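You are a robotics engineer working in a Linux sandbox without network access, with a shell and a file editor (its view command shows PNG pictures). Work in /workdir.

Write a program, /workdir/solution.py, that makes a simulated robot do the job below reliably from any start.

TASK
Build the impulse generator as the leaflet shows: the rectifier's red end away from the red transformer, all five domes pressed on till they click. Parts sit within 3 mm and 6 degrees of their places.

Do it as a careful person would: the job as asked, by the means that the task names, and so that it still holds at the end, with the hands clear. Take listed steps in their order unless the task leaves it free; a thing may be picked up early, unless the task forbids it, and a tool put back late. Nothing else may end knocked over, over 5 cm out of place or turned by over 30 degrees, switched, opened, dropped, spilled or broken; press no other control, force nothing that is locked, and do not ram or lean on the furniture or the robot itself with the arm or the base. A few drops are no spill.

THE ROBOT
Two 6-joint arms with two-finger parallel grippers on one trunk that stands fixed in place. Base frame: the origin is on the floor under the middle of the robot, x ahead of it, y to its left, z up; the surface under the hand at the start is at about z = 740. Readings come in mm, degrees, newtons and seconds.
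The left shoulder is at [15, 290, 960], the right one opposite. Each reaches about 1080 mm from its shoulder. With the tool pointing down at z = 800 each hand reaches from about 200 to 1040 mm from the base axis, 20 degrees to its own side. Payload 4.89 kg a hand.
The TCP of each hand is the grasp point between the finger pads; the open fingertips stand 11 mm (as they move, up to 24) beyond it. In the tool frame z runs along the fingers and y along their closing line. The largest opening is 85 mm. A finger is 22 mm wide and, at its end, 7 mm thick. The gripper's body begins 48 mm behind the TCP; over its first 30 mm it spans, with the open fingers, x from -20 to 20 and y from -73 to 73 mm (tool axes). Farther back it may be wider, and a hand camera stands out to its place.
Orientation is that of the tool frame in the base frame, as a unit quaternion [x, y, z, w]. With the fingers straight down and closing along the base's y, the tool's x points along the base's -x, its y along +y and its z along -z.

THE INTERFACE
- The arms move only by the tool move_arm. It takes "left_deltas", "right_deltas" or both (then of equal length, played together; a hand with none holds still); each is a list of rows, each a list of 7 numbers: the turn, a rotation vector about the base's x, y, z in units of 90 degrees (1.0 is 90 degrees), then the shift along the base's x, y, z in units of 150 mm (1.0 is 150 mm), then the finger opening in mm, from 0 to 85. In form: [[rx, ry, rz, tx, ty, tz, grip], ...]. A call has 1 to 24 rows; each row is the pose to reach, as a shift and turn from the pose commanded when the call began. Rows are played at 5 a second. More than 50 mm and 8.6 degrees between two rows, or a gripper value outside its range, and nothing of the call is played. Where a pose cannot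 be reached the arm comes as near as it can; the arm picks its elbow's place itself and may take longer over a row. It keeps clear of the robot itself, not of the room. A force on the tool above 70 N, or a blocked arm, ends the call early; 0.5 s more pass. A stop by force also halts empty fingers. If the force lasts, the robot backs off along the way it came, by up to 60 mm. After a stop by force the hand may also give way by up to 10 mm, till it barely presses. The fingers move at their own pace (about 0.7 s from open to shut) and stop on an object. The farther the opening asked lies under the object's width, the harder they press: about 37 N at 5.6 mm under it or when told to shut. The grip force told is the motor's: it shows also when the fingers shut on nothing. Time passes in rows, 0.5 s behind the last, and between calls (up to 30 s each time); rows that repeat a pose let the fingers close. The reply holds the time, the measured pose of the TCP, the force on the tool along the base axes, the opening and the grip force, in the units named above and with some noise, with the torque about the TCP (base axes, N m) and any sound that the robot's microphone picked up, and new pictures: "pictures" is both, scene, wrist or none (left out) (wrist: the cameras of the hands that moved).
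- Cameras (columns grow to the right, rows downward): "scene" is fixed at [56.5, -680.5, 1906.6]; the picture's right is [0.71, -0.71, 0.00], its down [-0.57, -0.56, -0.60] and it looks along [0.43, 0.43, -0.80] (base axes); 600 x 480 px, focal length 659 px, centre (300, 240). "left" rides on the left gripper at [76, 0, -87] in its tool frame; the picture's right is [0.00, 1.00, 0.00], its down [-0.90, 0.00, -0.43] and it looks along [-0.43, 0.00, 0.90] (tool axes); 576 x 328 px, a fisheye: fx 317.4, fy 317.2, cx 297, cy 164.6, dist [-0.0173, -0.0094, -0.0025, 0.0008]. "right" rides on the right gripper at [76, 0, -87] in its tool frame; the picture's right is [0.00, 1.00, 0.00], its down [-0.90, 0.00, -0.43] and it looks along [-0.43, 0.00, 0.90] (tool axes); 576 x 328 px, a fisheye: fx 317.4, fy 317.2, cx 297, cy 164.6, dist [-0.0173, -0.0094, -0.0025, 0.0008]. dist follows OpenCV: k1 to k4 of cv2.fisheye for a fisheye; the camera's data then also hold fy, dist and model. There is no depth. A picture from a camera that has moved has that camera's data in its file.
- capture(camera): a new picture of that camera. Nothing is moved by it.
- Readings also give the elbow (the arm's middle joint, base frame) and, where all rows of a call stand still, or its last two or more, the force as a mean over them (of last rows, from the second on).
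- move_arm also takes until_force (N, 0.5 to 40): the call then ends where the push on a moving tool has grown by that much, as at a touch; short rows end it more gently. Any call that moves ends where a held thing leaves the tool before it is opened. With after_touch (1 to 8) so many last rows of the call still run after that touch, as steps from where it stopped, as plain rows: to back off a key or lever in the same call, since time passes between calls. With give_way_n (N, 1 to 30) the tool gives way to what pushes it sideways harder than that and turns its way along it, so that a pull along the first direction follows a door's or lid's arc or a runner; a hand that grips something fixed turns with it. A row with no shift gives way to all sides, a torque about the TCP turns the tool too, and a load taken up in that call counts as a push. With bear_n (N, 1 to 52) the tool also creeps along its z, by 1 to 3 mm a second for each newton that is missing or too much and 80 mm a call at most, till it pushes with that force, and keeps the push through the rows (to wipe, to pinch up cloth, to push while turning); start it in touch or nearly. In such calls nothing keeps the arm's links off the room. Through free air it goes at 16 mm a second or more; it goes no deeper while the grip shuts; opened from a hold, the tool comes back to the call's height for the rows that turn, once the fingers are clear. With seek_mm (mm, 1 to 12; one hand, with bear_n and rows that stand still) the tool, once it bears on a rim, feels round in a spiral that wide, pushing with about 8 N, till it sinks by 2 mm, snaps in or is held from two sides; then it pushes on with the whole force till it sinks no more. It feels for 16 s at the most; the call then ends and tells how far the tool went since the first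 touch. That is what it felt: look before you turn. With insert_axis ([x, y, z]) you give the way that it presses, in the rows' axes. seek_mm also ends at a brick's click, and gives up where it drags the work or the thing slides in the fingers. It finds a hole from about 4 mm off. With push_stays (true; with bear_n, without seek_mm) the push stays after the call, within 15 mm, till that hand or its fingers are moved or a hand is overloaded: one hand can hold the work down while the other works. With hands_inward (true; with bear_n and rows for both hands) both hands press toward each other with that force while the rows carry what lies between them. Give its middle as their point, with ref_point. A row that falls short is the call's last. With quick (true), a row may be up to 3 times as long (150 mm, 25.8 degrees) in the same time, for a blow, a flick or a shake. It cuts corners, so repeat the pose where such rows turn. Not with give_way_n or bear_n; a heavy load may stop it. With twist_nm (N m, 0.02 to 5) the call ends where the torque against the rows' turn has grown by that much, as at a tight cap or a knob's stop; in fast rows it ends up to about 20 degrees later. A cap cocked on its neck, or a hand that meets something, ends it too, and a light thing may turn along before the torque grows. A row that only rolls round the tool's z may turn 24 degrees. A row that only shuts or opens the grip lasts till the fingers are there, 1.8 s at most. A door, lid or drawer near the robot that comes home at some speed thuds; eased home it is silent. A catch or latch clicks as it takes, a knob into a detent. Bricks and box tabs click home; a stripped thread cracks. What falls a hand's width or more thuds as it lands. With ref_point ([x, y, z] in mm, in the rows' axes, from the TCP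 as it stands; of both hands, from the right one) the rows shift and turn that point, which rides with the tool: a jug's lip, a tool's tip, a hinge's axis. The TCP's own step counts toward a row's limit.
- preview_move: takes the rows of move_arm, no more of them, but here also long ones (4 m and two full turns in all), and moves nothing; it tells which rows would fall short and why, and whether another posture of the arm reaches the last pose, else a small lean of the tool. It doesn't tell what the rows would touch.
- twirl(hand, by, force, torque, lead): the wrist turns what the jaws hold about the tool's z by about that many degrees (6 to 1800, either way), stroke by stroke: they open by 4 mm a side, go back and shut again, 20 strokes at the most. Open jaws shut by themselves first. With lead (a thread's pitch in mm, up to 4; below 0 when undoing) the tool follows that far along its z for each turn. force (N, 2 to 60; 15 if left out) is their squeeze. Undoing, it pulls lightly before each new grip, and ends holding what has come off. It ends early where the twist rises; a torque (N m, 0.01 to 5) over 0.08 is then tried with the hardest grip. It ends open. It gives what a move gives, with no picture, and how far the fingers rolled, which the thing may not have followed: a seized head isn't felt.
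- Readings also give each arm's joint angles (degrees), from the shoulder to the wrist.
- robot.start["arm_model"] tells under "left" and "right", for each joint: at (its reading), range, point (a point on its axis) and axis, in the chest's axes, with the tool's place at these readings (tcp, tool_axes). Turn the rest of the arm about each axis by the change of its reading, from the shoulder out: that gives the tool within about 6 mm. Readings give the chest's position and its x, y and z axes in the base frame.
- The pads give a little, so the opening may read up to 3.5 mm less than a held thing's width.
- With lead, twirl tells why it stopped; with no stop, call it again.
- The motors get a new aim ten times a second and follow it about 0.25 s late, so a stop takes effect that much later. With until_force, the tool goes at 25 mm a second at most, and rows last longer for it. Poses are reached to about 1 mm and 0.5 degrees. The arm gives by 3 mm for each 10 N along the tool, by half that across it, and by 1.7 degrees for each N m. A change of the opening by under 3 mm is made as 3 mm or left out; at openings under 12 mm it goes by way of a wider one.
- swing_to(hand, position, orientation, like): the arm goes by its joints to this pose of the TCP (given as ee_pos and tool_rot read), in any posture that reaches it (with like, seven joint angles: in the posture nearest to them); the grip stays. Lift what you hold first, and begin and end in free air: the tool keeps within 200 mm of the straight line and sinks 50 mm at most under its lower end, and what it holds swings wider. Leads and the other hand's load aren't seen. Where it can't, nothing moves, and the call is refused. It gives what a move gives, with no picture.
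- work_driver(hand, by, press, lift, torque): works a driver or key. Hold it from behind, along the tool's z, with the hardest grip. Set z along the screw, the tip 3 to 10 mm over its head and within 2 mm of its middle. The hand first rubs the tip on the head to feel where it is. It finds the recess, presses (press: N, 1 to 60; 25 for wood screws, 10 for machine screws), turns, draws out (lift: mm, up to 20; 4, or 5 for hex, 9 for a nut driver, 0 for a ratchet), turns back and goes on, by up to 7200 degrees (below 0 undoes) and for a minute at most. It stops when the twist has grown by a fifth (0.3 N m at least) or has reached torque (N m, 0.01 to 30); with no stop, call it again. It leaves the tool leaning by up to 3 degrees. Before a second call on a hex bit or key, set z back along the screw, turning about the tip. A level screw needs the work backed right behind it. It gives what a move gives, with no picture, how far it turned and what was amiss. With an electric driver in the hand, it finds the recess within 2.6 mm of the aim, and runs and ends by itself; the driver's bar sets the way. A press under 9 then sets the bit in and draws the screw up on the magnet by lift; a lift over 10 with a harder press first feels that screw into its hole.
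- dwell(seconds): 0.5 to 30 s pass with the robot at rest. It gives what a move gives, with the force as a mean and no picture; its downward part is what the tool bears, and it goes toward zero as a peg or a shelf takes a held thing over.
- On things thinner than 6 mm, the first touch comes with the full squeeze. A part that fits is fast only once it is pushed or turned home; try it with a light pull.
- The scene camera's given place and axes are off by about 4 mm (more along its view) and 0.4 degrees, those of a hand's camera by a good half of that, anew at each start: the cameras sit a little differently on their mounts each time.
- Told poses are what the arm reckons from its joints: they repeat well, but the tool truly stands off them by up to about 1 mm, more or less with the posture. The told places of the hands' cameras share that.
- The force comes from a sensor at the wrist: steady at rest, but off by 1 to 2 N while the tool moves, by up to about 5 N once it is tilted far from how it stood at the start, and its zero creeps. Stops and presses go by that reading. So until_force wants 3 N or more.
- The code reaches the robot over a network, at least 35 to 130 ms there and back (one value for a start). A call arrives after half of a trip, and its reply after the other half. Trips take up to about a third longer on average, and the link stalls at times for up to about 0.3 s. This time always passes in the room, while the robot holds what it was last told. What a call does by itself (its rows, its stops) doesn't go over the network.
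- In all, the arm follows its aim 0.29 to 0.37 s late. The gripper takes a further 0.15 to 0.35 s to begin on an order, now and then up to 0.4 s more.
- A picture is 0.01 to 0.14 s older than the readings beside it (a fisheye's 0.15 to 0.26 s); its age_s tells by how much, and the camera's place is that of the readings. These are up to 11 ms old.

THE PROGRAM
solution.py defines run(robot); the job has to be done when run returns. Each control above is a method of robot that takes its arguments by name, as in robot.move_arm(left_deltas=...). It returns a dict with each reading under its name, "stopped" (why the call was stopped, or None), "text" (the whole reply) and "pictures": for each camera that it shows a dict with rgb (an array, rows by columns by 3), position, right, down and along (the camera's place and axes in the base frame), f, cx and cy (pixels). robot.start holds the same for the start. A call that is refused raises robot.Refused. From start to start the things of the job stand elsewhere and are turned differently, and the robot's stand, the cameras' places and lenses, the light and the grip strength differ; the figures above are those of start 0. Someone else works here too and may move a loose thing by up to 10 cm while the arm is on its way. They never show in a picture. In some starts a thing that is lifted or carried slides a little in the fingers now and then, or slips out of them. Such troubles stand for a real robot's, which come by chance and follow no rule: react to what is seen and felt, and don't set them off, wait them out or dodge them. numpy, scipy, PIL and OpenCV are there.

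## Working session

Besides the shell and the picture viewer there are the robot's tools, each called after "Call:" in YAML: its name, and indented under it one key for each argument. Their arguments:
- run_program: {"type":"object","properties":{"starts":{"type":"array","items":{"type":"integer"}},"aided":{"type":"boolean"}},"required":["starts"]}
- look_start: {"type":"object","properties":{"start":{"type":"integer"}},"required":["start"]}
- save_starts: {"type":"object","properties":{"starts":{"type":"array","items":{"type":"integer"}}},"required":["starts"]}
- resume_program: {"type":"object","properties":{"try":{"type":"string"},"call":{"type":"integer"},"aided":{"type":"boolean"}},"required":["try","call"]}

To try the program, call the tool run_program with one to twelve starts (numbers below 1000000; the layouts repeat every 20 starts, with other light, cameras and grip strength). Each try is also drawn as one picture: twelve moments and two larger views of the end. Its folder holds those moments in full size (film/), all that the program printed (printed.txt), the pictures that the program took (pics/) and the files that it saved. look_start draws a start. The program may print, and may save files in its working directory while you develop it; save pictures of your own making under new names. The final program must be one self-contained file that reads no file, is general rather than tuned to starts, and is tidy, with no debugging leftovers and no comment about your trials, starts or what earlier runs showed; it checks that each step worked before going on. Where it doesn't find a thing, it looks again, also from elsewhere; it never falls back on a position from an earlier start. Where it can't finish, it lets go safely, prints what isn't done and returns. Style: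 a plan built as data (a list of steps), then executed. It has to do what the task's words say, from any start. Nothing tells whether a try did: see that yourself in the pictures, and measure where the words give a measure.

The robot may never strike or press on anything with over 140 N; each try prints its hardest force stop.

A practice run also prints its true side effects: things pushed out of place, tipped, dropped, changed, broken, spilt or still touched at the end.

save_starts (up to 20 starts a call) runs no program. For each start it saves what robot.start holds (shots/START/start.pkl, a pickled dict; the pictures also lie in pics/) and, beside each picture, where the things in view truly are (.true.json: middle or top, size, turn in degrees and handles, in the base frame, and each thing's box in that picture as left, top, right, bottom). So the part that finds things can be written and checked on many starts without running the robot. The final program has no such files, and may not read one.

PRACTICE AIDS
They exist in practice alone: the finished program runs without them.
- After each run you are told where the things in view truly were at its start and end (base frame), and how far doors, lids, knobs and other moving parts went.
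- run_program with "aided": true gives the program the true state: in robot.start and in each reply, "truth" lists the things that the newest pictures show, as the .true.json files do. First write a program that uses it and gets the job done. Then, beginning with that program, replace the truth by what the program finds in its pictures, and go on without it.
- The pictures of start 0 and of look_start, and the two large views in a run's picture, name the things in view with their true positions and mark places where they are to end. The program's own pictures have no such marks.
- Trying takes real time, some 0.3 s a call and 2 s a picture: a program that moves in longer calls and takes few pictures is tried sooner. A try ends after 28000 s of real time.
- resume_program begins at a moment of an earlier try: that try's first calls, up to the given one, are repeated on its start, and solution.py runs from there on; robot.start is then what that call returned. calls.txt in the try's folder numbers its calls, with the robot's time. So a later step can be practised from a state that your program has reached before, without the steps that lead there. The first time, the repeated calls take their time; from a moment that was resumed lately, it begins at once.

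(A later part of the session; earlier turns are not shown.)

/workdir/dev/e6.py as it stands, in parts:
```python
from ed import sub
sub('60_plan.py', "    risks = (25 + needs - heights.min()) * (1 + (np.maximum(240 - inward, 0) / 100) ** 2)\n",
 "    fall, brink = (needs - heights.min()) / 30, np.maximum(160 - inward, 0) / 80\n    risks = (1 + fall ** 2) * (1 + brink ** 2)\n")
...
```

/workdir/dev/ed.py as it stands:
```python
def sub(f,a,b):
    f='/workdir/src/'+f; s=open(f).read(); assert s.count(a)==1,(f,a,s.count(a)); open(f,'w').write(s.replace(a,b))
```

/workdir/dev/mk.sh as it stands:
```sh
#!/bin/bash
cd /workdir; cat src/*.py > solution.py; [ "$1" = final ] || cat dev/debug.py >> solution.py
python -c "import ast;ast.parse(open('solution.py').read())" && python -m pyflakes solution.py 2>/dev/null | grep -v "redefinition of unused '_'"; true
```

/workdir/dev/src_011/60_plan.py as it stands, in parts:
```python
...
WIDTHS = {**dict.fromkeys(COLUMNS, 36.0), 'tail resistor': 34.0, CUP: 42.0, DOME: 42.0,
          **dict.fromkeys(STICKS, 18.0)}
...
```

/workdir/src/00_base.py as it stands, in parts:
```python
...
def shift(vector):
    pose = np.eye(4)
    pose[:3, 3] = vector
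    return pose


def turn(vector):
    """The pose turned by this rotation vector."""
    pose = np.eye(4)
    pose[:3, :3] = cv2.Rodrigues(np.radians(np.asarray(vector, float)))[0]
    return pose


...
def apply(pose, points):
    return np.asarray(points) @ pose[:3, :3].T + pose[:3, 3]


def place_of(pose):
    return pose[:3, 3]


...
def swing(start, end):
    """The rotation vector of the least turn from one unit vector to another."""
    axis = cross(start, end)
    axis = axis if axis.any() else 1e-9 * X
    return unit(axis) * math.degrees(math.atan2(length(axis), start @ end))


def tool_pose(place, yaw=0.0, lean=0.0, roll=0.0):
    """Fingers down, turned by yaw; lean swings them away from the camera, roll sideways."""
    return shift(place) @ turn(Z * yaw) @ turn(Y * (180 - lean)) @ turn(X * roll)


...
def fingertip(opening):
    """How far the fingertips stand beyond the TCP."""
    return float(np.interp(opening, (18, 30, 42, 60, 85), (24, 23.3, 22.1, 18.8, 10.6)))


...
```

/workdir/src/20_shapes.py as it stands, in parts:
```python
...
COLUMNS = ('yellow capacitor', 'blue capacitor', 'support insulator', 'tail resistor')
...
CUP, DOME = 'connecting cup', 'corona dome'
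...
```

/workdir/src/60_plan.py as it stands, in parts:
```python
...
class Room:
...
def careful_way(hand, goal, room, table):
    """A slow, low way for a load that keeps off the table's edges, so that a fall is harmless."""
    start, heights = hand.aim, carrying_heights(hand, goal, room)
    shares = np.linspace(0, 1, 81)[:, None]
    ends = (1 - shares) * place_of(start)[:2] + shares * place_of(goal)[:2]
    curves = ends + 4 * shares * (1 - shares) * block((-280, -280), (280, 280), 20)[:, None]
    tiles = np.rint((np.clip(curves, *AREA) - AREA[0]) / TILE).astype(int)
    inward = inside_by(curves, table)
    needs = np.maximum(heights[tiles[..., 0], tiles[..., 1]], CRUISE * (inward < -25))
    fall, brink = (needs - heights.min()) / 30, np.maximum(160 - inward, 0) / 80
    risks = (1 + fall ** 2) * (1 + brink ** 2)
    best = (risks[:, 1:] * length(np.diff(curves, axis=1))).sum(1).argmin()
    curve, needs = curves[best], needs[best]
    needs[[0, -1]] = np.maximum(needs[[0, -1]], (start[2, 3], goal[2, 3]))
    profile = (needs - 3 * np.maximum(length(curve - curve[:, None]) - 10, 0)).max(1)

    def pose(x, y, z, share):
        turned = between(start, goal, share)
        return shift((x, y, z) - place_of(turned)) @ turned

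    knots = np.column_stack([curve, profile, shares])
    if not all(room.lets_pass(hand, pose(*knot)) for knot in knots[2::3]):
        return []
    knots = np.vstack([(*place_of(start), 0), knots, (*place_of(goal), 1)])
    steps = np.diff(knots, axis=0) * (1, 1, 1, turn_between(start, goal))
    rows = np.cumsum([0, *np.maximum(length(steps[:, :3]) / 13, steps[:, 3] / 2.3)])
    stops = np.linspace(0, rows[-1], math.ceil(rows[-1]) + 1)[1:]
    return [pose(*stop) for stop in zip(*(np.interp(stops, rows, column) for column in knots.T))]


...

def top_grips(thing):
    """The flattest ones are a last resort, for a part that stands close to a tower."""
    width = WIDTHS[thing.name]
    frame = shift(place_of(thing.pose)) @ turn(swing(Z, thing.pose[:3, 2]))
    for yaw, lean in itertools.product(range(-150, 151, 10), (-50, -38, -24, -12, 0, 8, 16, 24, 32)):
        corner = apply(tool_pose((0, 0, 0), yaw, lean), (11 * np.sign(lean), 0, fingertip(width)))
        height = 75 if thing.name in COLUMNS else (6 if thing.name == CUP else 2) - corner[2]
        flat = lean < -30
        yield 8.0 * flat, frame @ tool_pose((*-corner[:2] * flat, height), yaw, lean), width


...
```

```bash
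cd /workdir; cat src/80_job.py; cat dev/t_low.py
```

```text
# ------------------------------------------------------------------ the work

# From where a hand views its side of the table: x, y and lean.
SWEEP = [(420, 400, -12), (420, 130, -12), (600, 130, -5),
         (790, 130, 6), (790, 400, 6), (600, 400, -5)]
# A part that stops higher than this over its seat has missed it.
LEEWAY = {**dict.fromkeys(COLUMNS + STICKS, 6.5), CUP: 7.0, DOME: 7.3}
# The changes in x, y and yaw with which it is then tried.
PROBES = [(0, 0, 0), (0, 0, -3.5), (0, 0, 3.5), (-1.1, 0, 0), (1.1, 0, 0), (0, 1.1, 0),
          (0, -1.1, 0), (0, 0, -7), (0, 0, 7), (1.3, 1.3, 0), (-1.3, -1.3, 0), (1.3, -1.3, 0),
          (-1.3, 1.3, 0)]


def pad_frame(hold):
    """In the tool: a frame on the held part's axis between the pads, its z along that axis."""
    axis = unit(hold[:3, 2] * (1, 0, 1))
    frame = shift(place_of(hold) + hold[:3, 2] * ((8 * Z - place_of(hold)) @ hold[:3, 2]))
    frame[:3, :3] = np.column_stack([np.cross(Y, axis), Y, axis])
    return frame


def centred(hold):
    """The hold once the pads have pushed the part into their middle."""
    frame = pad_frame(hold)
    squared = turn(swing(hold[:3, 2], frame[:3, 2]))
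    return shift(place_of(frame) * (1, 0, 1)) @ squared @ shift(-place_of(frame)) @ hold


class Builder:
    def __init__(self, robot):
        self.hands = [Hand(robot, side) for side in ('left', 'right')]
        self.bench, self.sweeps = None, 0

    # ---- getting about

    def idle_hands(self):
        return [hand for hand in self.hands if not hand.load]

    def free_way(self, hand, goal):
        if not self.bench:
            return [goal]
        room = self.bench.room()
        poses = room.route(hand, goal)
        if hand.load and len(poses) != 1:
            poses = careful_way(hand, goal, room, self.bench.table) or poses
        if not poses:
            raise Setback(f'there is no free way for the {hand.side} hand')
        return poses

    def send_home(self, hand):
        if length(place_of(hand.aim) - place_of(hand.home)) > 30:
            hand.move(*self.free_way(hand, hand.home))

    def route(self, hand, goal):
        """Gets the other hand out of the way, if it is idle, and gives this hand's way."""
        for other in self.idle_hands():
            if other is not hand:
                self.send_home(other)
        return self.free_way(hand, goal)

    # ---- looking

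    def sweep(self):
        """Pictures of the whole table, from other places at each call."""
        forward, yaw = [(0, 0), (50, 25), (-40, -25)][self.sweeps % 3]
        self.sweeps += 1
        pictures = []
        for hand in self.hands:
            self.send_home(hand)
        for hand in self.hands:
            hand.grip = 85.0
            views = [tool_pose((x + forward, y * hand.sign, HIGH), yaw, lean)
                     for x, y, lean in SWEEP]
            own = [hand.look(hand.within_reach(view)) for view in views]
            if self.sweeps == 1:
                hand.camera.balance(own)
            pictures += own
            hand.move(hand.home)
        return pictures

    def set_up(self):
        """Finds the fixed things, and by the plate how the cameras sit on the hands."""
        pictures = []
        for _ in range(3):
            pictures += self.sweep()
            view = Overview(pictures)
            plate, leaflet = find_plate(view), find_leaflet(view)
            if plate and leaflet:
                break
        else:
            raise Setback('the plate or the leaflet is not to be seen')
        self.bench = Bench(plate, find_table(view, plate), leaflet, find_rack(view))
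        self.bench.clutter.carve(pictures)
        for hand in self.hands:
            for yaw, height in ((70 * hand.sign, 235), (0, 205), (-70 * hand.sign, 235)):
                tool = tool_pose((*place_of(plate.pose)[:2], TABLE + height), yaw, -8)
                pictures.append(hand.look(*self.route(hand, hand.within_reach(tool))))
        calibrate(plate, pictures, self.bench.towers['red'])
        self.bench = Bench(plate, self.bench.table, leaflet, self.bench.rack)
        self.take_stock(pictures)

    def peer(self, place):
        """A picture of this place from as near as a hand gets, if any does."""
        room = self.bench.room()
        for height, yaw in itertools.product((160, 215), (0, 60, -60)):
            tools = [(hand, hand.within_reach(tool_pose((*place[:2], TABLE + height), yaw)))
                     for hand in self.hands]
            hand, tool = min(tools, key=lambda pair: length(place_of(pair[1]) - place)
                             + 10 * pair[0].strain(pair[1]))
            if room.admits(hand, tool, 85, 15):
                return [hand.look(*self.route(hand, tool))]
        return []

    def take_stock(self, pictures, known=None):
        """Finds the loose parts; looks closer where in doubt, and again where some are missing."""
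        for attempt in range(4):
            self.bench.clutter.carve(pictures)
            search = Search(pictures, self.bench)
            search.first_look() if known is None else search.look_again(known)
            doubts = search.doubts()
            search.accept(0.72)
            self.bench.loose = search.found
            if doubts and attempt % 2 == 0:
                pictures = pictures + sum((self.peer(place) for place in doubts[:4]), [])
            elif search.missing and attempt < 2:
                pictures, known = pictures + self.sweep(), known or search.found
            else:
                break

    def side_view(self, hand, thing, above):
        """For the parts that one picture leaves in doubt: a pose that sees them from the side."""
        room, pivot = self.bench.room(), shift(thing.middle)
        for rise, angle in itertools.product((0, 40), (90, 60, 40)):
            poses = [shift(Z * rise) @ pivot @ turn(Z * sign * angle) @ inverse(pivot) @ above
                     for sign in (-1, 1) if thing.fallen or thing.name in (*STICKS, DOME)]
            for pose in sorted(poses, key=hand.strain):
                if (abs(yaw_and_swing(pose)[0] - yaw_and_swing(above)[0]) < 120
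                        and room.admits(hand, pose, hand.grip, 12)):
                    return [pose]
        return []

    def look_closely(self, thing, pictures):
        """Sees exactly where a loose part is."""
        match = self.bench.match(thing, pictures)
        pose = max((fit_resting(thing.name, thing.pose, match, reach) for reach in (3, 12)),
                   key=match.likeness)
        plain = thing.name in (CUP, DOME) and not thing.fallen
        if match.likeness(pose) < (0.87 if plain else 0.73) * SURE[thing.name]:
            self.bench.tried_in_vain.append(thing.middle)
            raise Setback(f'the {thing.name} is not where it was')
        thing.pose = settled(thing.name, pose, match, self.bench.ground(place_of(pose)))

    def check_hold(self, hand, picture):
        """Sees how the part lies in the fingers by now. True if it has slid."""
        name, tool = hand.load.name, picture.tool
        match, frame = Match(hand.load.shape, [picture]), tool @ pad_frame(hand.hold)
        spin, tilt = 3 * (name in COLUMNS), 4 * (name != DOME)
        before = match.refine(tool @ hand.hold, (0, 0.4, 0, 0, 0, 0), frame)
        steady = match.search([before], grid(2, 0.5, [tool[:3, 0]]))
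        steady = match.refine(steady, (0.5, 0.3, 0.15, 0, 0, spin), frame)
        tilted = [frame @ turn(Y * angle) @ inverse(frame) @ before
                  for angle in range(-3 * tilt, 3 * tilt + 1, 4)]
        down = apply(turn(Z * heading(tool[:3, 0])), block((-1.4, 0, -22), (1.4, 0, 6), 0.7))
        aside = grid(55, 1, [frame[:3, 2]]) if name in STICKS else grid(18, 1, [frame[:3, 0]])
        slid = match.search(tilted, np.vstack([down, aside]))
        slid = match.refine(slid, (0.3, 0.3, 0.5, 0, tilt / 8, spin), frame)
        has_slid = (match.edge_scores(slid)[0] > match.edge_scores(steady)[0] + 0.08
                    and max(length(place_of(slid - before)), angle_between(slid, before) / 2) > 2.5)
        pose = slid if has_slid else steady
        if match.likeness(pose) < 0.3:
            raise Setback(f'the {name} is not to be seen in the fingers')
        hold = inverse(tool) @ pose
        if not has_slid:
            hold[0, 3] += 0.7 * (hand.hold - hold)[0, 3]    # the close-up told this better
        hand.hold = hold
        return has_slid

    # ---- handling

    def pick(self, thing, goals):
        """Takes the part so that it can be brought to one of the goals. None if no hand can."""
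        room = self.bench.room([thing])
        choice = choose_grip(self.idle_hands(), thing, room, goals)
        for _ in range(3):
            if not choice.hand:
                return None
            hand = choice.hand
            hand.grip = choice.opening
            views = self.side_view(hand, thing, hover(choice.tool)) + [hover(choice.tool)]
            self.look_closely(thing, [hand.look(*self.route(hand, view)) for view in views])
            choice = choose_grip(self.idle_hands(), thing, room, goals, ready=hand)
            if choice.hand is hand and angle_between(choice.tool, hand.aim) < 35:
                break
        else:
            raise Setback(f'no steady grip on the {thing.name} was found')
        if hand.grip != choice.opening:
            hand.set_grip(choice.opening)
        hand.move(*self.route(hand, hover(choice.tool)))
        if hand.feel(way_in(choice.tool), 7, 10) or hand.feel(choice.tool, 7, 4):
            self.bench.barred.extend(fingertips(choice.tool, choice.width))
            raise Setback(f'the fingers met something on their way to the {thing.name}')
        hand.set_grip(choice.width - 8)
        if abs(hand.opening - choice.width) > 3:
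            hand.set_grip(choice.opening)
            self.bench.tried_in_vain.append(thing.middle)
            raise Setback(f'the fingers missed the {thing.name}')
        self.bench.loose.remove(thing)
        hand.load, hand.width = thing, choice.width
        hand.hold = centred(inverse(hand.tool) @ thing.pose)
        return hand

    def plan_release(self, hand, goals):
        choice = choose_release(hand, hand.width, hand.hold, goals, self.bench.room(), leeway=1.5)
        if not choice.hand:
            raise Setback(f'the {hand.load.name} cannot be put down as it is held')
        return choice

    def lower(self, hand, tool, leeway, beyond=12):
        """Lets the held part down. True if it got within the leeway of this pose of the tool."""
        above = shift(Z * 22) @ tool
        start = at_height(tool, max(hand.aim[2, 3], above[2, 3]))
        hand.move(start, rest=1)
        touched = hand.feel(above, 7, 10) or hand.feel(shift(Z * -beyond) @ tool, 5, 3)
        if not (touched and hand.holding):
            raise Setback(f'the {hand.load.name} met nothing where it was to stand')
        home = hand.tool[2, 3] - tool[2, 3] < leeway
        hand.move(at_height(hand.aim, hand.tool[2, 3]) if home else start, rest=1)
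        return home

    def let_go(self, hand, choice):
        """Opens the fingers and backs off; gives the part and a picture of it."""
        thing, hand.load = hand.load, None
        thing.pose = choice.tool @ hand.hold
        hand.set_grip(choice.opening)
        return thing, hand.look(way_in(hand.aim), hover(hand.aim))

    def set_down(self, hand):
        """Puts the held part onto a free place; fingertips that stand out past it land first."""
        goals = [(cost + 2 * gap, shift(Z * gap) @ pose)
                 for cost, pose in self.bench.parking(hand.load) for gap in (0, 5, 10, 15)]
        for leeway in (5, 10, 25):
            above = shift(Z * 45) @ self.plan_release(hand, goals).tool
            picture = hand.look(*self.route(hand, above))
            with suppress(Setback):             # out of sight, it is still put down by feel
                self.check_hold(hand, picture)
            spot = (above @ hand.hold)[:2, 3]
            near = [length(pose[:2, 3] - spot) < 30 for _, pose in goals]
            choice = self.plan_release(hand, list(itertools.compress(goals, near)))
            hand.move(*self.route(hand, shift(Z * 45) @ choice.tool))
            if self.lower(hand, choice.tool, leeway, beyond=45):
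                thing, _ = self.let_go(hand, choice)
                thing.pose = shift(Z * (TABLE - thing.hull[:, 2].min())) @ thing.pose
                self.bench.loose.append(thing)
                return
            goals = [goal for goal, taken in zip(goals, near) if not taken]
        raise Setback(f'no free place for the {hand.load.name} was found')

    def hand_over(self, giver, lean):
        """Holds a toppled part up, its top upward, for the other hand to take. Gives that hand."""
        bench, (taker,) = self.bench, self.idle_hands()
        place = np.array([420, -250 * giver.sign, HIGH])
        yaw = giver.wrist(tool_pose(place))[1]
        low, high = tool_pose(place, yaw), tool_pose(place + Z * 1.35 * lean, yaw, lean)
        over = high[2, 3] + 150
        self.check_hold(giver, giver.look(*self.route(giver, low)))
        thing = Thing(giver.load.name, high @ giver.hold)
        try:
            taker.move(at_height(taker.home, over))
            giver.move(high, rest=2)
            bench.loose.append(thing)
            bench.grippers = [Gripper(giver.tool, giver.opening)]
            if thing.toppled or not self.pick(thing, bench.parking(thing)):
                raise Setback(f'the {thing.name} cannot be taken over')
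            giver.load = None
            giver.set_grip(giver.width + 20)
        finally:
            bench.loose, bench.grippers = [other for other in bench.loose if other is not thing], []
            taker.retreat(at_height(taker.aim, over), at_height(taker.home, over), taker.home)
            giver.retreat(low)
        return taker

    def move_aside(self, thing):
        """Puts the part onto a free place, upright if possible. False if no hand gets it."""
        hand = self.pick(thing, self.bench.parking(thing))
        if hand and thing.toppled and offering_lean(hand.hold):
            hand = self.hand_over(hand, offering_lean(hand.hold))
        if hand:
            self.set_down(hand)
        return bool(hand)

    def make_room(self, thing, shifted):
        """Moves the part aside or else a neighbour, but none twice. False if none can be moved."""
        near = [other for other in self.bench.loose if length(other.middle - thing.middle) < 125
                and (other.fallen or other not in shifted)]
        for other in sorted(near, key=lambda other: length(other.middle - thing.middle)):
            if self.move_aside(other):
                shifted.append(other)
                return True
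        return False

    def clear_the_way(self):
        """Moves the parts that the towers would stand on or shut in."""
        bench, towers = self.bench, self.bench.finished_towers()

        def cost(thing, extra=()):
            return choose_grip(self.hands, thing, bench.room([thing], extra)).cost

        site = Room([tower.hull for tower in towers])
        near = [thing for thing in bench.loose if site.tree.query(thing.middle)[0] < 110]
        blocking = [thing for thing in near if site.load_gap(thing) < 10
                    or cost(thing, towers) > min(cost(thing) + 2, 8)]
        shifted = []
        for thing in sorted(blocking, key=cost):
            for _ in range(4):
                if thing in shifted or not self.make_room(thing, shifted):
                    break

    def fetch(self, name, goals):
        """Takes up a part of this name, after moving it or its neighbours if no grip will do."""
        def cost(part):
            return choose_grip(self.hands, part, self.bench.room([part]), goals).cost

        shifted = []
        for _ in range(5):
            parts = [thing for thing in self.bench.loose if thing.name == name]
            if not parts:
                raise Setback(f'no {name} is to be seen')
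            parts = [part for part in parts if not part.fallen] or parts
            thing = min(parts, key=cost) if len(parts) > 1 else parts[0]
            hand = not thing.fallen and self.pick(thing, goals)
            if hand:
                return hand
            if not self.make_room(thing, shifted):
                break
        raise Setback(f'the {name} cannot be gripped')

    def viewpoint(self, hand, tool):
        """A pose near this one from which the camera sees past the held part to its seat."""
        room, sides = self.bench.room(), [(-10, 65), (-10, -65)]
        back, across = unit(tool[:3, 0] * (1, 1, 0)), unit(tool[:3, 1] * (1, 1, 0))
        for height, (x, y) in itertools.product(
                (45, 70), sides if hand.load.name in STICKS else [(-25, 0), (0, 45), (0, -45)]):
            pose = shift(back * x + across * y + Z * height) @ tool
            if (room.load_gap(Thing(hand.load.name, pose @ hand.hold)) > 10
                    and room.admits(hand, pose, hand.opening, 8)):
                return pose
        return shift(Z * 45) @ tool

    # ---- the steps of the plan

    def fit(self, step):
        """Brings the step's part onto its post or posts, unless it is there."""
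        if self.bench.has(step.part, step.posts):
            return
        bench, bases = self.bench, self.bench.bases(step.posts)

        def goals():
            return [(0.0, pose) for pose in alike(step.part, seat_on(step.part, bases))]

        hand = self.fetch(step.part, goals())
        probes = iter(PROBES)
        for _ in PROBES:
            planned = self.plan_release(hand, goals()).tool
            picture = hand.look(*self.route(hand, self.viewpoint(hand, planned)))
            if self.check_hold(hand, picture):
                probes = iter(PROBES)
            held = Thing(step.part, picture.tool @ hand.hold)
            for colour in step.posts:
                bench.locate_top(colour, picture, held)
            choice = self.plan_release(hand, [(angle_between(pose, planned @ hand.hold) / 20, pose)
                                              for _, pose in goals()])
            hand.move(*self.route(hand, shift(Z * 45) @ choice.tool))
            hand.heard, pivot = '', shift(place_of(choice.tool @ hand.hold))
            x, y, yaw = next(probes)
            tool = pivot @ nudge((x, y, 0, 0, 0, yaw)) @ inverse(pivot) @ choice.tool
            if self.lower(hand, tool, LEEWAY[step.part]):
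                break
        else:
            raise Setback(f'the {step.part} does not go home')
        _, picture = self.let_go(hand, choice)
        if not self.sits(step, [picture]):
            raise Setback(f'the {step.part} does not sit as it should')
        if 'snap' in hand.heard:
            bench.clicked.add(step.posts)

    def sits(self, step, pictures):
        """Whether the pictures show the step's part in its place; if so it counts as built."""
        bases = self.bench.bases(step.posts)
        thing = Thing(step.part, seat_on(step.part, bases))
        match = self.bench.match(thing, pictures)
        if step.part not in STICKS:
            match.others = [other for other in match.others if other not in bases]
        poses = [match.refine(thing.pose, (1, 1, 1, 0, 0, 0), reaches=(2, 1.5)),
                 fit_resting(step.part, thing.pose, match, 1.5)]
        poses = [pose for pose in poses if length(place_of(pose - thing.pose)) < 4
                 and match.likeness(pose) > (0.65 if step.part == DOME else 0.35)]
        if not poses:
            return False
        pose = poses[-1]
        if step.part not in STICKS:
            pose = shift(place_of(pose - thing.pose)) @ thing.pose
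        self.bench.add(Thing(step.part, pose), step.posts)
        return True

    def press(self, step):
        """Presses a dome with the shut fingertips, harder and harder, till it clicks."""
        self.fit(step)
        if step.posts in self.bench.clicked:
            return
        dome, = self.bench.bases(step.posts)
        room, top = self.bench.room([dome]), apply(dome.pose, Z * dome.shape.top)
        tools = [tool_pose(top, yaw, lean) @ shift(Z * -fingertip(0))
                 for yaw in range(-90, 91, 15) for lean in (0, 6, 12)]
        options = [(full_strain(hand, tool) + length(yaw_and_swing(tool)[1]) / 6
                    + 0.5 * (length(place_of(hand.aim) - top) > 200), hand, tool)
                   for hand in self.hands for tool in tools]
        for _, hand, tool in sorted(options, key=lambda option: option[0]):
            if room.admits(hand, tool, 0, 8):
                break
        else:
            raise Setback('no hand gets at the dome')
        hand.grip, hand.heard = 0.0, ''
        hand.move(*self.route(hand, hover(tool)))
        hand.set_grip(0)
        hand.move(shift(Z * 14) @ tool, rest=3)
        unloaded = hand.reading('wrist_force')
        if not hand.feel(shift(Z * -8) @ tool, 5, 3):
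            raise Setback('the fingers found no dome to press')
        while ('snap' not in hand.heard and length(hand.reading('wrist_force') - unloaded) < 52
               and hand.tool[2, 3] > tool[2, 3] - 6 and hand.aim[2, 3] > tool[2, 3] - 35):
            hand.move(shift(Z * -3.5) @ hand.aim, rest=1)
        hand.move(hover(tool))
        if 'snap' not in hand.heard:
            raise Setback('the dome did not click')
        self.bench.clicked.add(step.posts)

    # ---- going through with it

    def free_hands(self):
        """Lifts the empty hands clear and puts down what is still held."""
        for hand in self.hands:
            if not hand.holding:
                hand.load = None
            if not hand.load and hand.aim[2, 3] < CRUISE - 5:
                hand.feel(way_in(hand.aim), 30, 10)
                hand.retreat(hand.within_reach(at_height(hand.aim, CRUISE)))
        for hand in self.hands:
            if hand.load:
                self.set_down(hand)

    def recover(self, step):
        """Sorts out the hands, sees whether the step's part is in its place, and looks round."""
        self.free_hands()
        self.bench.forget(step.part, step.posts)
        pictures = self.sweep()
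        seat = seat_on(step.part, self.bench.bases(step.posts))
        self.sits(step, self.peer(place_of(seat)) or pictures)
        self.take_stock(pictures, self.bench.loose)

    def carry_out(self, step):
        for attempt in range(10):
            try:
                if attempt:
                    self.recover(step)
                if attempt or step is PLAN[0]:
                    self.clear_the_way()
                return step.action(self, step)
            except Setback as setback:
                print(f'{step}: {setback}')
        raise Setback('the step was tried ten times')

    def withdraw(self):
        self.free_hands()
        for hand in self.hands:
            self.send_home(hand)


@dataclass(frozen=True)
class Step:
    action: object
    part: str
    posts: tuple

    def __str__(self):
        return f'{self.action.__name__} the {self.part} at {" and ".join(self.posts)}'


PLAN = [
    Step(Builder.fit, 'support insulator', ('brown',)),
    Step(Builder.fit, 'blue capacitor', ('blue',)),
    Step(Builder.fit, 'tail resistor', ('white',)),
    Step(Builder.fit, 'yellow capacitor', ('yellow',)),
    *(Step(Builder.fit, CUP, (colour,)) for colour in POSTS),
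    Step(Builder.fit, 'rectifier stick', ('red', 'brown')),
    Step(Builder.fit, 'green resistor', ('brown', 'blue')),
    Step(Builder.fit, 'spark gap tube', ('blue', 'white')),
    Step(Builder.fit, 'orange resistor', ('white', 'yellow')),
    *(Step(action, DOME, (colour,)) for colour in POSTS for action in (Builder.fit, Builder.press)),
]


def run(robot):
    builder, left = Builder(robot), list(PLAN)
    try:
        builder.set_up()
        while left:
            builder.carry_out(left[0])
            left.pop(0)
    except (Setback, robot.Refused) as reason:
        print(f'Stopping: {reason}. Not done:', *left, sep='\n  ')
    try:
        builder.withdraw()
    except (Setback, robot.Refused) as reason:
        print(f'The hands are not clear: {reason}')
    if not left:
        print('The impulse generator is built.')
from t_new2 import *
ims=[]
for run in runs(*sys.argv[1:]):
    e=next(entries(run,'stock')); B=bench_of(e); B.clutter.carve(e['pics']); B.loose=[Thing(*x) for x in e['loose']]
    r=R(); r.start=pickle.load(open('/workdir/shots/0/start.pkl','rb')); b=Builder(r); b.bench=B
    for h in b.hands: h.aim=h.home
    out=[]; ways=[]; t0=time.process_time(); tw=[0]
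    def pick(thing,goals):
        c=choose_grip(b.hands,thing,B.room([thing]),goals)
        if not c.hand: out.append(f'[no {thing.name[:4]}]'); return None
        h=c.hand; h.grip=c.width-8; h.reply={**h.reply,f'{h.side}_grip_width':c.width}; h.width=c.width
        B.loose.remove(thing); h.load,h.hold=thing,centred(inverse(c.tool)@thing.pose); h.aim=c.tool
        return h
    def rel(h,goals,view):
        c=b.plan_release(h,goals); g=b.viewpoint(h,c.tool) if view else shift(Z*45)@c.tool
        t=time.process_time(); w=careful_way(h,g,B.room(),B.table); tw[0]+=time.process_time()-t
        if w:
            P=np.array([place_of(p@h.hold) for p in w]); ways.append(P)
            ps=[h.aim]+w; assert max(length(place_of(a-b_)) for a,b_ in zip(ps,ps[1:]))<13.4 and max(turn_between(a,b_) for a,b_ in zip(ps,ps[1:]))<2.39 and np.abs(w[-1]-g).max()<1e-5
            out.append(f'{h.load.name[:3]}{len(w)}/{np.median(P[:,2])-740:.0f}')
        else: out.append(f'{h.load.name[:3]}:HIGH')
        t=h.load; t.pose=c.tool@h.hold; h.load=None; h.aim=h.home; return t
    def set_down(h): t=rel(h,B.parking(h.load),False); B.loose.append(t); out.append(f'park')
    b.pick=pick; b.set_down=set_down
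    try:
        b.clear_the_way(); out.append('|')
        for st in PLAN:
            if st.action is Builder.fit:
                g=[(0.,p) for p in alike(st.part,seat_on(st.part,B.bases(st.posts)))]
                h=b.fetch(st.part,g); B.add(rel(h,g,True),st.posts)
    except Setback as x: out.append(f'FAIL {x}')
    print(run,B.table.round().ravel(),f'{time.process_time()-t0:.0f}s {tw[0]:.1f}',*out,flush=True)
    im=topview(e['pics'][:12],10,.7); q=lambda x,y:(int((700-y)*.7),int((1110-x)*.7))
    for P in ways:
        for a,c in zip(P,P[1:]): cv2.line(im,q(*a[:2]),q(*c[:2]),tuple(int(k) for k in cv2.applyColorMap(np.uint8([[min(255,(c[2]-740)*1.2)]]),cv2.COLORMAP_JET)[0,0]),2)
    ims.append(im[130:,120:-120])
sheet(ims[:4],2)
```

```bash
cd /workdir/dev; grep -n "def top_grips" -A9 src_023/60_plan.py; python - <<'E'
from ed import sub
sub('60_plan.py','''    """The flattest ones are a last resort, for a part that stands close to a tower."""
    width = WIDTHS[thing.name]
    frame = shift(place_of(thing.pose)) @ turn(swing(Z, thing.pose[:3, 2]))
    for yaw, lean in itertools.product(range(-150, 151, 10), (-50, -38, -24, -12, 0, 8, 16, 24, 32)):
        corner = apply(tool_pose((0, 0, 0), yaw, lean), (11 * np.sign(lean), 0, fingertip(width)))
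        height = 75 if thing.name in COLUMNS else (6 if thing.name == CUP else 2) - corner[2]
        flat = lean < -30
        yield 8.0 * flat, frame @ tool_pose((*-corner[:2] * flat, height), yaw, lean), width
''', open('src_023/60_plan.py').read().split('def top_grips(thing):\n')[1].split('\n\n\n')[0]+'\n')
sub('60_plan.py','''    risks = (1 + fall ** 2) * (1 + brink ** 2)
''','''    risks = (1 + fall ** 2) * (1 + brink ** 2) + (np.maximum(70 - inward, 0) / 12) ** 2
''')
E
diff src_023/60_plan.py ../src/60_plan.py; bash mk.sh; time python t_low.py 023_start31[1246]
```

```text
151:def top_grips(thing):
152-    width = WIDTHS[thing.name]
153-    frame = shift(place_of(thing.pose)) @ turn(swing(Z, thing.pose[:3, 2]))
154-    for yaw, lean in itertools.product(range(-150, 151, 10), (-24, -12, 0, 8, 16, 24, 32)):
155-        slant = math.radians(abs(lean))
156-        lowest = fingertip(width) * math.cos(slant) + 11 * math.sin(slant)
157-        height = 75 if thing.name in COLUMNS else lowest + (6 if thing.name == CUP else 2)
158-        yield 0.0, frame @ tool_pose(Z * height, yaw, lean), width
159-
160-
121c121,122
<     risks = (25 + needs - heights.min()) * (1 + (np.maximum(240 - inward, 0) / 100) ** 2)
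---
>     fall, brink = (needs - heights.min()) / 30, np.maximum(160 - inward, 0) / 80
>     risks = (1 + fall ** 2) * (1 + brink ** 2) + (np.maximum(70 - inward, 0) / 12) ** 2
023_start311 [ 429. -367. 1107.  488.] 32s 2.1 gre31/74 park | sup14/58 blu66/69 tai35/51 yel26/60 con50/62 con65/78 con65/59 con55/53 con40/49 rec116/184 gre49/72 spa26/176 ora56/106 cor38/60 cor56/63 cor43/63 cor34/67 cor63/63
023_start312 [ 429. -418. 1107.  437.] 47s 2.1 ora28/73 park gre22/72 park spa36/68 park | sup20/52 blu37/43 tai48/66 yel36/61 con45/69 con29/130 con54/63 con56/76 con31/58 rec60/93 gre61/72 spa42/93 ora58/140 cor63/98 cor62/92 cor45/63 cor33/89 cor60/65
023_start314 [ 480. -373. 1107.  488.] 47s 2.0 spa38/73 park gre54/79 park | sup14/53 blu55/55 tai69/69 yel29/65 con38/69 con57/88 con58/66 con58/67 con28/79 rec62/92 gre54/121 spa36/106 ora46/106 cor53/64 cor52/63 cor46/63 cor31/79 cor67/63
023_start316 [ 381. -415. 1107.  434.] 36s 2.0 spa24/73 park | sup41/49 blu44/69 tai45/49 yel30/52 con54/42 con61/65 con60/79 con74/53 con37/168 rec92/63 gre44/182 spa37/110 ora32/166 cor59/98 cor54/94 cor37/86 cor36/64 cor31/176
real	2m59.516s
user	3m5.341s
sys	0m0.344s
```

View /workdir/pics/m.png

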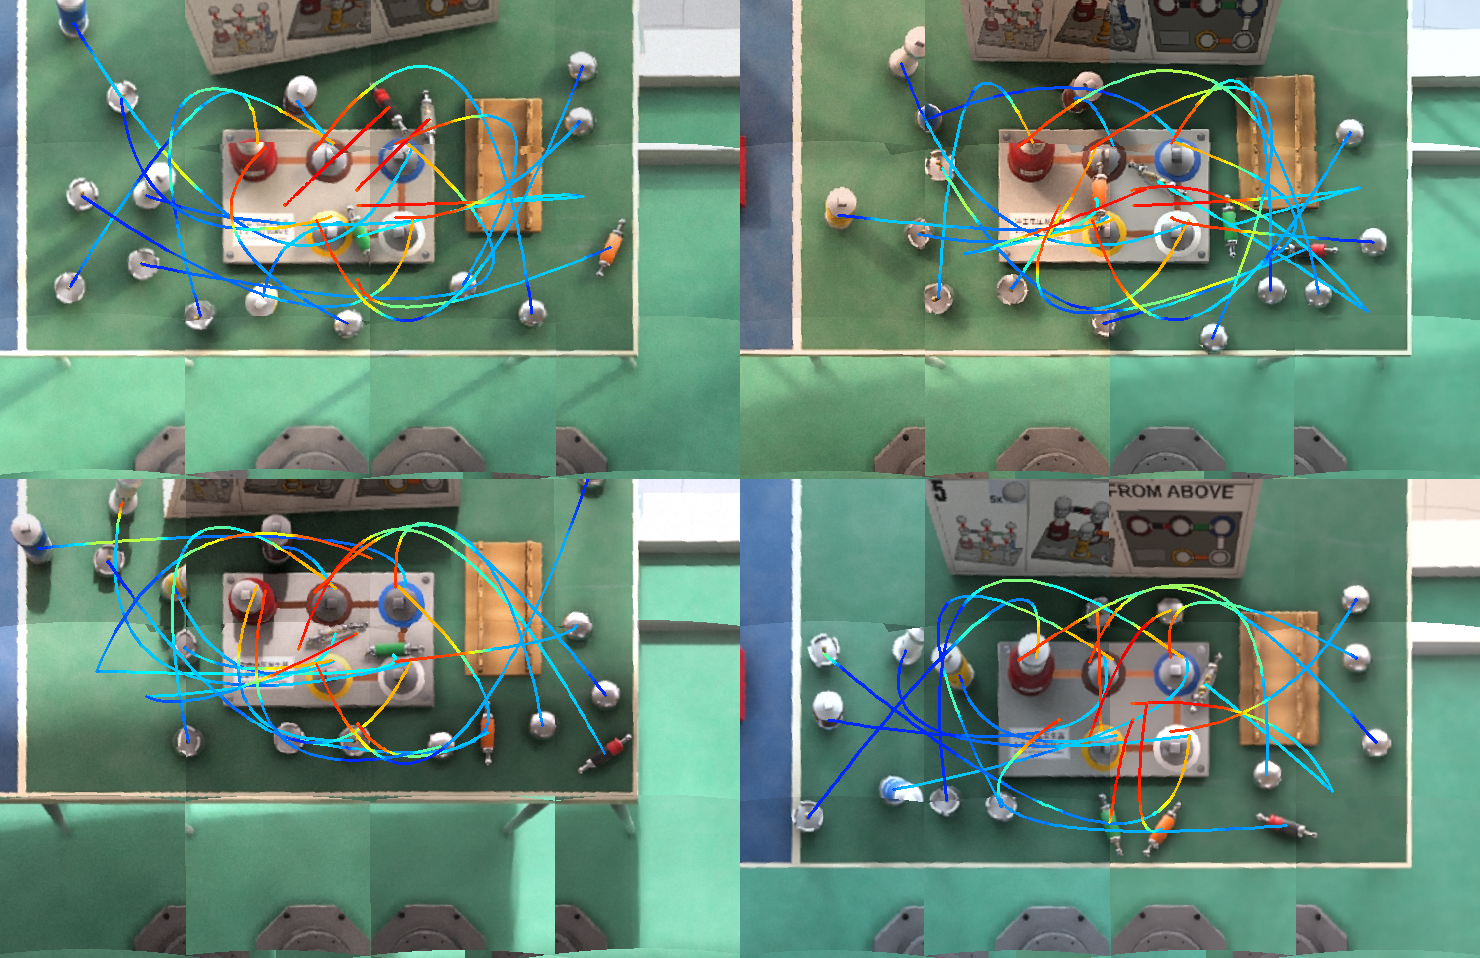

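```bash
cd /workdir; cat src/50_hand.py src/70_bench.py
```

```text
# ------------------------------------------------------------------ the hands

CRUISE = TABLE + 215        # a load at this height clears everything but the leaflet
HIGH = TABLE + 310          # and the hand at this height clears that too


class Setback(Exception):
    """Something didn't go as planned; the step has to be taken up afresh."""


class Hand:
    """One arm, moved by absolute poses of its tool."""

    def __init__(self, robot, side):
        self.robot, self.side, self.camera = robot, side, Camera()
        self.sign = 1 if side == 'left' else -1
        self.home = tool_pose((430, 480 * self.sign, HIGH))
        self.reply, self.heard, self.grip = robot.start, '', 85.0
        self.aim = self.tool
        self.load = self.hold = self.width = None   # the part in the fingers, its pose and width
        model = robot.start['arm_model'][side]
        chest = shift(robot.start['chest position'])
        chest[:3, :3] = np.transpose(robot.start['chest axes'])
        points, axes = apply(chest, model['point']), np.array(model['axis']) @ chest[:3, :3].T
        self.shoulder = points[0]
        self.stretch = sum(length(np.cross(points[b] - points[a], axes[1]))
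                           for a, b in ((1, 3), (3, 4)))
        self.sidestep = (points[5] - points[0]) @ axes[1]
        self.wrist_link = abs((points[6] - points[5]) @ axes[5])
        self.tool_link = abs((apply(chest, model['tcp']) - points[5]) @ axes[6])

    def reading(self, name):
        return np.array(self.reply[f'{self.side}_{name}'], float)

    @property
    def tool(self):
        pose = shift(self.reading('ee_pos'))
        pose[:3, :3] = Rotation.from_quat(self.reading('tool_rot')).as_matrix()
        return pose

    @property
    def opening(self):
        return float(self.reading('grip_width'))

    @property
    def holding(self):
        """Whether the load still keeps the fingers apart."""
        return bool(self.load) and self.opening > self.width - 5

    def wrist(self, tool):
        """The wrist's three joints, from the tool back, and the way that the arm points."""
        outer = place_of(tool) - self.tool_link * tool[:3, 2]
        ahead = outer - self.shoulder
        aside = np.clip(self.sidestep / length(ahead[:2]), -1, 1)
        way = heading(ahead) - math.degrees(math.asin(aside))
        across = turn(Z * way)[:3, 1]
        inner = outer - self.wrist_link * unit(cross(tool[:3, 2], across))
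        return np.array([outer, inner, inner - self.sidestep * across]), way

    def strain(self, tool):
        """How awkward this pose is for the arm: 0 at best, infinite out of reach."""
        joints, way = self.wrist(tool)
        spare = self.stretch - length(joints[2] - self.shoulder)
        yaw, off = yaw_and_swing(tool)
        if (not 14 < spare < 590 or max(abs(yaw), abs(yaw - way)) > 155 or length(off) > 55
                or tool[1, 3] * self.sign < -270):
            return math.inf
        return (length(off) / 20) ** 2 + ((yaw - way) / 110) ** 2 + 10 / spare

    def within_reach(self, tool):
        """The pose, drawn toward the shoulder as far as it has to be."""
        back = unit((self.shoulder - place_of(tool)) * (1, 1, 0))
        poses = (shift(back * distance) @ tool for distance in range(0, 400, 15))
        return next((pose for pose in poses if self.strain(pose) < math.inf), self.home)

    def play(self, poses, **options):
        """One call through these poses. False if it ended early or fell short."""
        start = self.aim
        rows = np.array([[*rotation_vector(pose @ inverse(start)) / 90,
                          *(place_of(pose) - place_of(start)) / 150, self.grip] for pose in poses])
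        try:
            self.reply = self.robot.move_arm(**{f'{self.side}_deltas': rows.tolist()}, **options)
        except self.robot.Refused as reason:
            raise Setback(f'a move was refused: {reason}') from reason
        text = self.reply['text']
        self.heard += ''.join(line for line in text.splitlines() if line.startswith('heard'))
        done = not self.reply['stopped'] and 'out of reach' not in text
        if done:
            self.aim = poses[-1]
        elif 'lies on the row' in text:
            way = place_of(poses[-1]) - place_of(start)
            gone = (place_of(self.tool) - place_of(start)) @ way / max(way @ way, 1e-6)
            self.aim = between(start, poses[-1], gone)
        else:
            self.aim = self.tool
        return done

    def move(self, *goals, rest=0):
        """Goes through free air in straight legs that begin and end gently."""
        poses = []
        for start, goal in zip((self.aim, *goals), goals):
            rows = max(length(place_of(goal) - place_of(start)) / 45, turn_between(start, goal) / 8)
            ramp = [0.25, 0.6] if rows > 1.7 else [0.5] if rows > 0.3 else []
            shares = np.cumsum(ramp + [1] * math.ceil(max(rows - 2 * sum(ramp), 0.1)) + ramp[::-1])
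            poses += [between(start, goal, share) for share in shares / shares[-1] if rows > 0.003]
        poses += [goals[-1]] * rest
        for first in range(0, len(poses), 24):
            if not self.play(poses[first:first + 24]):
                raise Setback(f'the {self.side} arm was stopped: {self.reply["stopped"]}')

    def retreat(self, *goals):
        """Like move, but it goes on after one stop, as when the load is lost on the way."""
        try:
            self.move(*goals)
        except Setback:
            self.move(*goals)

    def feel(self, goal, force, step):
        """Goes slowly toward the goal till something is touched. True if it was."""
        rows = min(math.ceil(length(place_of(goal) - place_of(self.aim)) / step + 0.01), 24)
        return not self.play([between(self.aim, goal, (k + 1) / rows) for k in range(rows)],
                             until_force=force)

        self.grip = float(opening)
        self.play([self.aim] * 4)

    def look(self, *goals):
        """Goes by these poses, comes to rest and takes a picture."""
        self.move(*goals, rest=2)
        astray = length(place_of(self.tool) - place_of(self.aim)) > 1.2
        self.aim = between(self.aim, self.tool, 1.0 if astray else 0.4)
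        data = self.robot.capture(camera=self.side)['pictures'][self.side]
        return Picture(data, self.camera, self.tool, self.opening)


# ------------------------------------------------------------------ the bench

SEATS = {'socket': 6.0, 'transformer': 90.6, **dict.fromkeys(COLUMNS, 84.6), CUP: 26.0}
STICK_SEAT = 19.0           # a stick's axis over the foot of its cups
KIT = Counter({**dict.fromkeys(COLUMNS + STICKS, 1), CUP: 5, DOME: 5})


def seat_on(name, bases):
    """The pose of a part that sits on these parts; a stick's red end points to the second."""
    if name in STICKS:
        first, second = (place_of(base.pose) for base in bases)
        middle = (first + second) / 2 + Z * STICK_SEAT
        return shift(middle) @ turn(Z * heading(second - first)) @ LYING
    return bases[0].pose @ shift(Z * SEATS[bases[0].name])


def rests(thing, spot):
    """The ways to put a part down here, each as the poses that take up the same room.

    What has toppled stays so, but lies across the table, which suits either wrist.
    """
    if thing.toppled:
        attitude = turn(Z * -heading(thing.pose[:3, 2])) @ thing.pose
        return [[grounded(thing.shape, turn(Z * yaw) @ attitude, spot)] for yaw in (-90, 90)]
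    poses = [shift(spot) @ turn(Z * yaw) for yaw in range(0, 360, 30)]
    if thing.name in STICKS:
        return [[pose @ shift(Z * 9) @ LYING @ turn(Z * spin) for spin in range(-36, 37, 18)]
                for pose in poses]
    return [poses]


class Bench:
    """What is known of the things on the table."""

    def __init__(self, plate, table, leaflet, rack):
        self.plate, self.table, self.leaflet, self.rack = plate, table, leaflet, rack
        self.clutter = Clutter(table)
        self.towers = {colour: [Thing('transformer' if colour == 'red' else 'socket',
                                      plate.pose @ shift(post(colour)))] for colour in POSTS}
        self.bridges, self.loose, self.clicked = {}, [], set()
        self.grippers = []                      # of a hand that holds a part up for the other
        self.barred = []                        # places that the fingertips didn't get to
        self.tried_in_vain = []                 # places where a part seemed to be but wasn't

    @property
    def built(self):
        return sum(self.towers.values(), list(self.bridges.values()))

    @property
    def wanted(self):
        return KIT - Counter(thing.name for thing in self.built)

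    def ground(self, place):
        """The height of what lies under this place: the plate, the rack's board or the table."""
        for thing, half, top in ((self.plate, PLATE_HALF, PLATE_THICK), (self.rack, (95, 55), 8)):
            if thing and (np.abs(apply(inverse(thing.pose), place)[:2]) < half).all():
                return TABLE + top
        return TABLE

    def finished_towers(self):
        """The towers as they will stand, for keeping clear of them."""
        parts, cups = [], {}
        for colour, (base, *_) in self.towers.items():
            for name in (CUP, DOME) if colour == 'red' else (COLUMNS[0], CUP, DOME):
                base = Thing(name, seat_on(name, [base]))
                parts.append(base)
            cups[colour] = parts[-2]
        return parts + [Thing(STICKS[0], seat_on(STICKS[0], [cups[colour] for colour in track]))
                        for track in TRACKS]

    def bases(self, posts):
        return [self.towers[colour][-1] for colour in posts]

    def has(self, name, posts):
        return posts in self.bridges or self.towers[posts[0]][-1].name == name

    def add(self, thing, posts):
        if thing.name in STICKS:
            self.bridges[posts] = thing
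        else:
            self.towers[posts[0]].append(thing)

    def forget(self, name, posts):
        if self.has(name, posts):
            self.bridges.pop(posts) if name in STICKS else self.towers[posts[0]].pop()

    def match(self, thing, pictures, extra=()):
        others = [other for other in (*self.built, *self.loose, *self.grippers, *extra)
                  if other is not thing and other.name != 'socket']
        return Match(thing.shape, pictures, others)

    def locate_top(self, colour, picture, held):
        """Sees where the top part of a tower stands within its play."""
        top = self.towers[colour][-1]
        match, offsets = self.match(top, [picture], [held]), grid(3, 0.5)
        to_post = apply(self.plate.pose, post(colour)) - place_of(top.pose)
        pose = shift(to_post * (1, 1, 0)) @ top.pose
        scores = match.edge_scores(pose, offsets) - 0.02 * length(offsets)
        top.pose = match.refine(shift(offsets[scores.argmax()]) @ pose, (1.2, 1.2, 0, 0, 0, 0),
                                reaches=(2, 1.5, 1.5))

    def room(self, without=(), extra=()):
        things = [self.plate, self.leaflet, self.rack, self.clutter, *self.built, *self.loose,
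                  *self.grippers, *extra]
        return Room([thing.hull for thing in things if thing and thing not in without], self.barred)

    def parking(self, thing):
        """Poses on the bare table, clear of the towers to come, each with its cost."""
        room = self.room([thing], self.finished_towers())
        spots = block((*self.table[0] + 50, TABLE), (*self.table[1] - 50, TABLE), 12)
        spots = spots[apply(inverse(self.leaflet.pose), spots)[:, 0] < -30]
        heights = room.points[:, 2] - TABLE
        gaps, tall_gaps = (cKDTree(room.points[(heights >= low) & (heights < 150), :2])
                           .query(spots[:, :2])[0] for low in (0, 60))
        costs = (120 / np.clip(gaps, 1, 60) + 300 / np.clip(tall_gaps, 1, 140)
                 + 80 / np.clip(inside_by(spots[:, :2], self.table), 1, 110)
                 + length(spots - place_of(self.plate.pose)) / 400)
        costs[gaps < thing.shape.radius + 16] = math.inf
        goals = []
        for side in (1, -1) * 5:
            best = np.where(spots[:, 1] * side > 0, costs, math.inf).argmin()
            spot, cost = spots[best], costs[best]
            costs[length(spots - spot) < 60] = math.inf
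            for poses in rests(thing, spot) if cost < math.inf else ():
                gap = room.load_gap(Thing(thing.name, poses[0]))
                goals += [(cost + 30 / min(gap, 30) - 1, pose) for pose in poses if gap > 14]
        least = min([cost for cost, _ in goals], default=0)
        return [(cost - least, pose) for cost, pose in goals]
```

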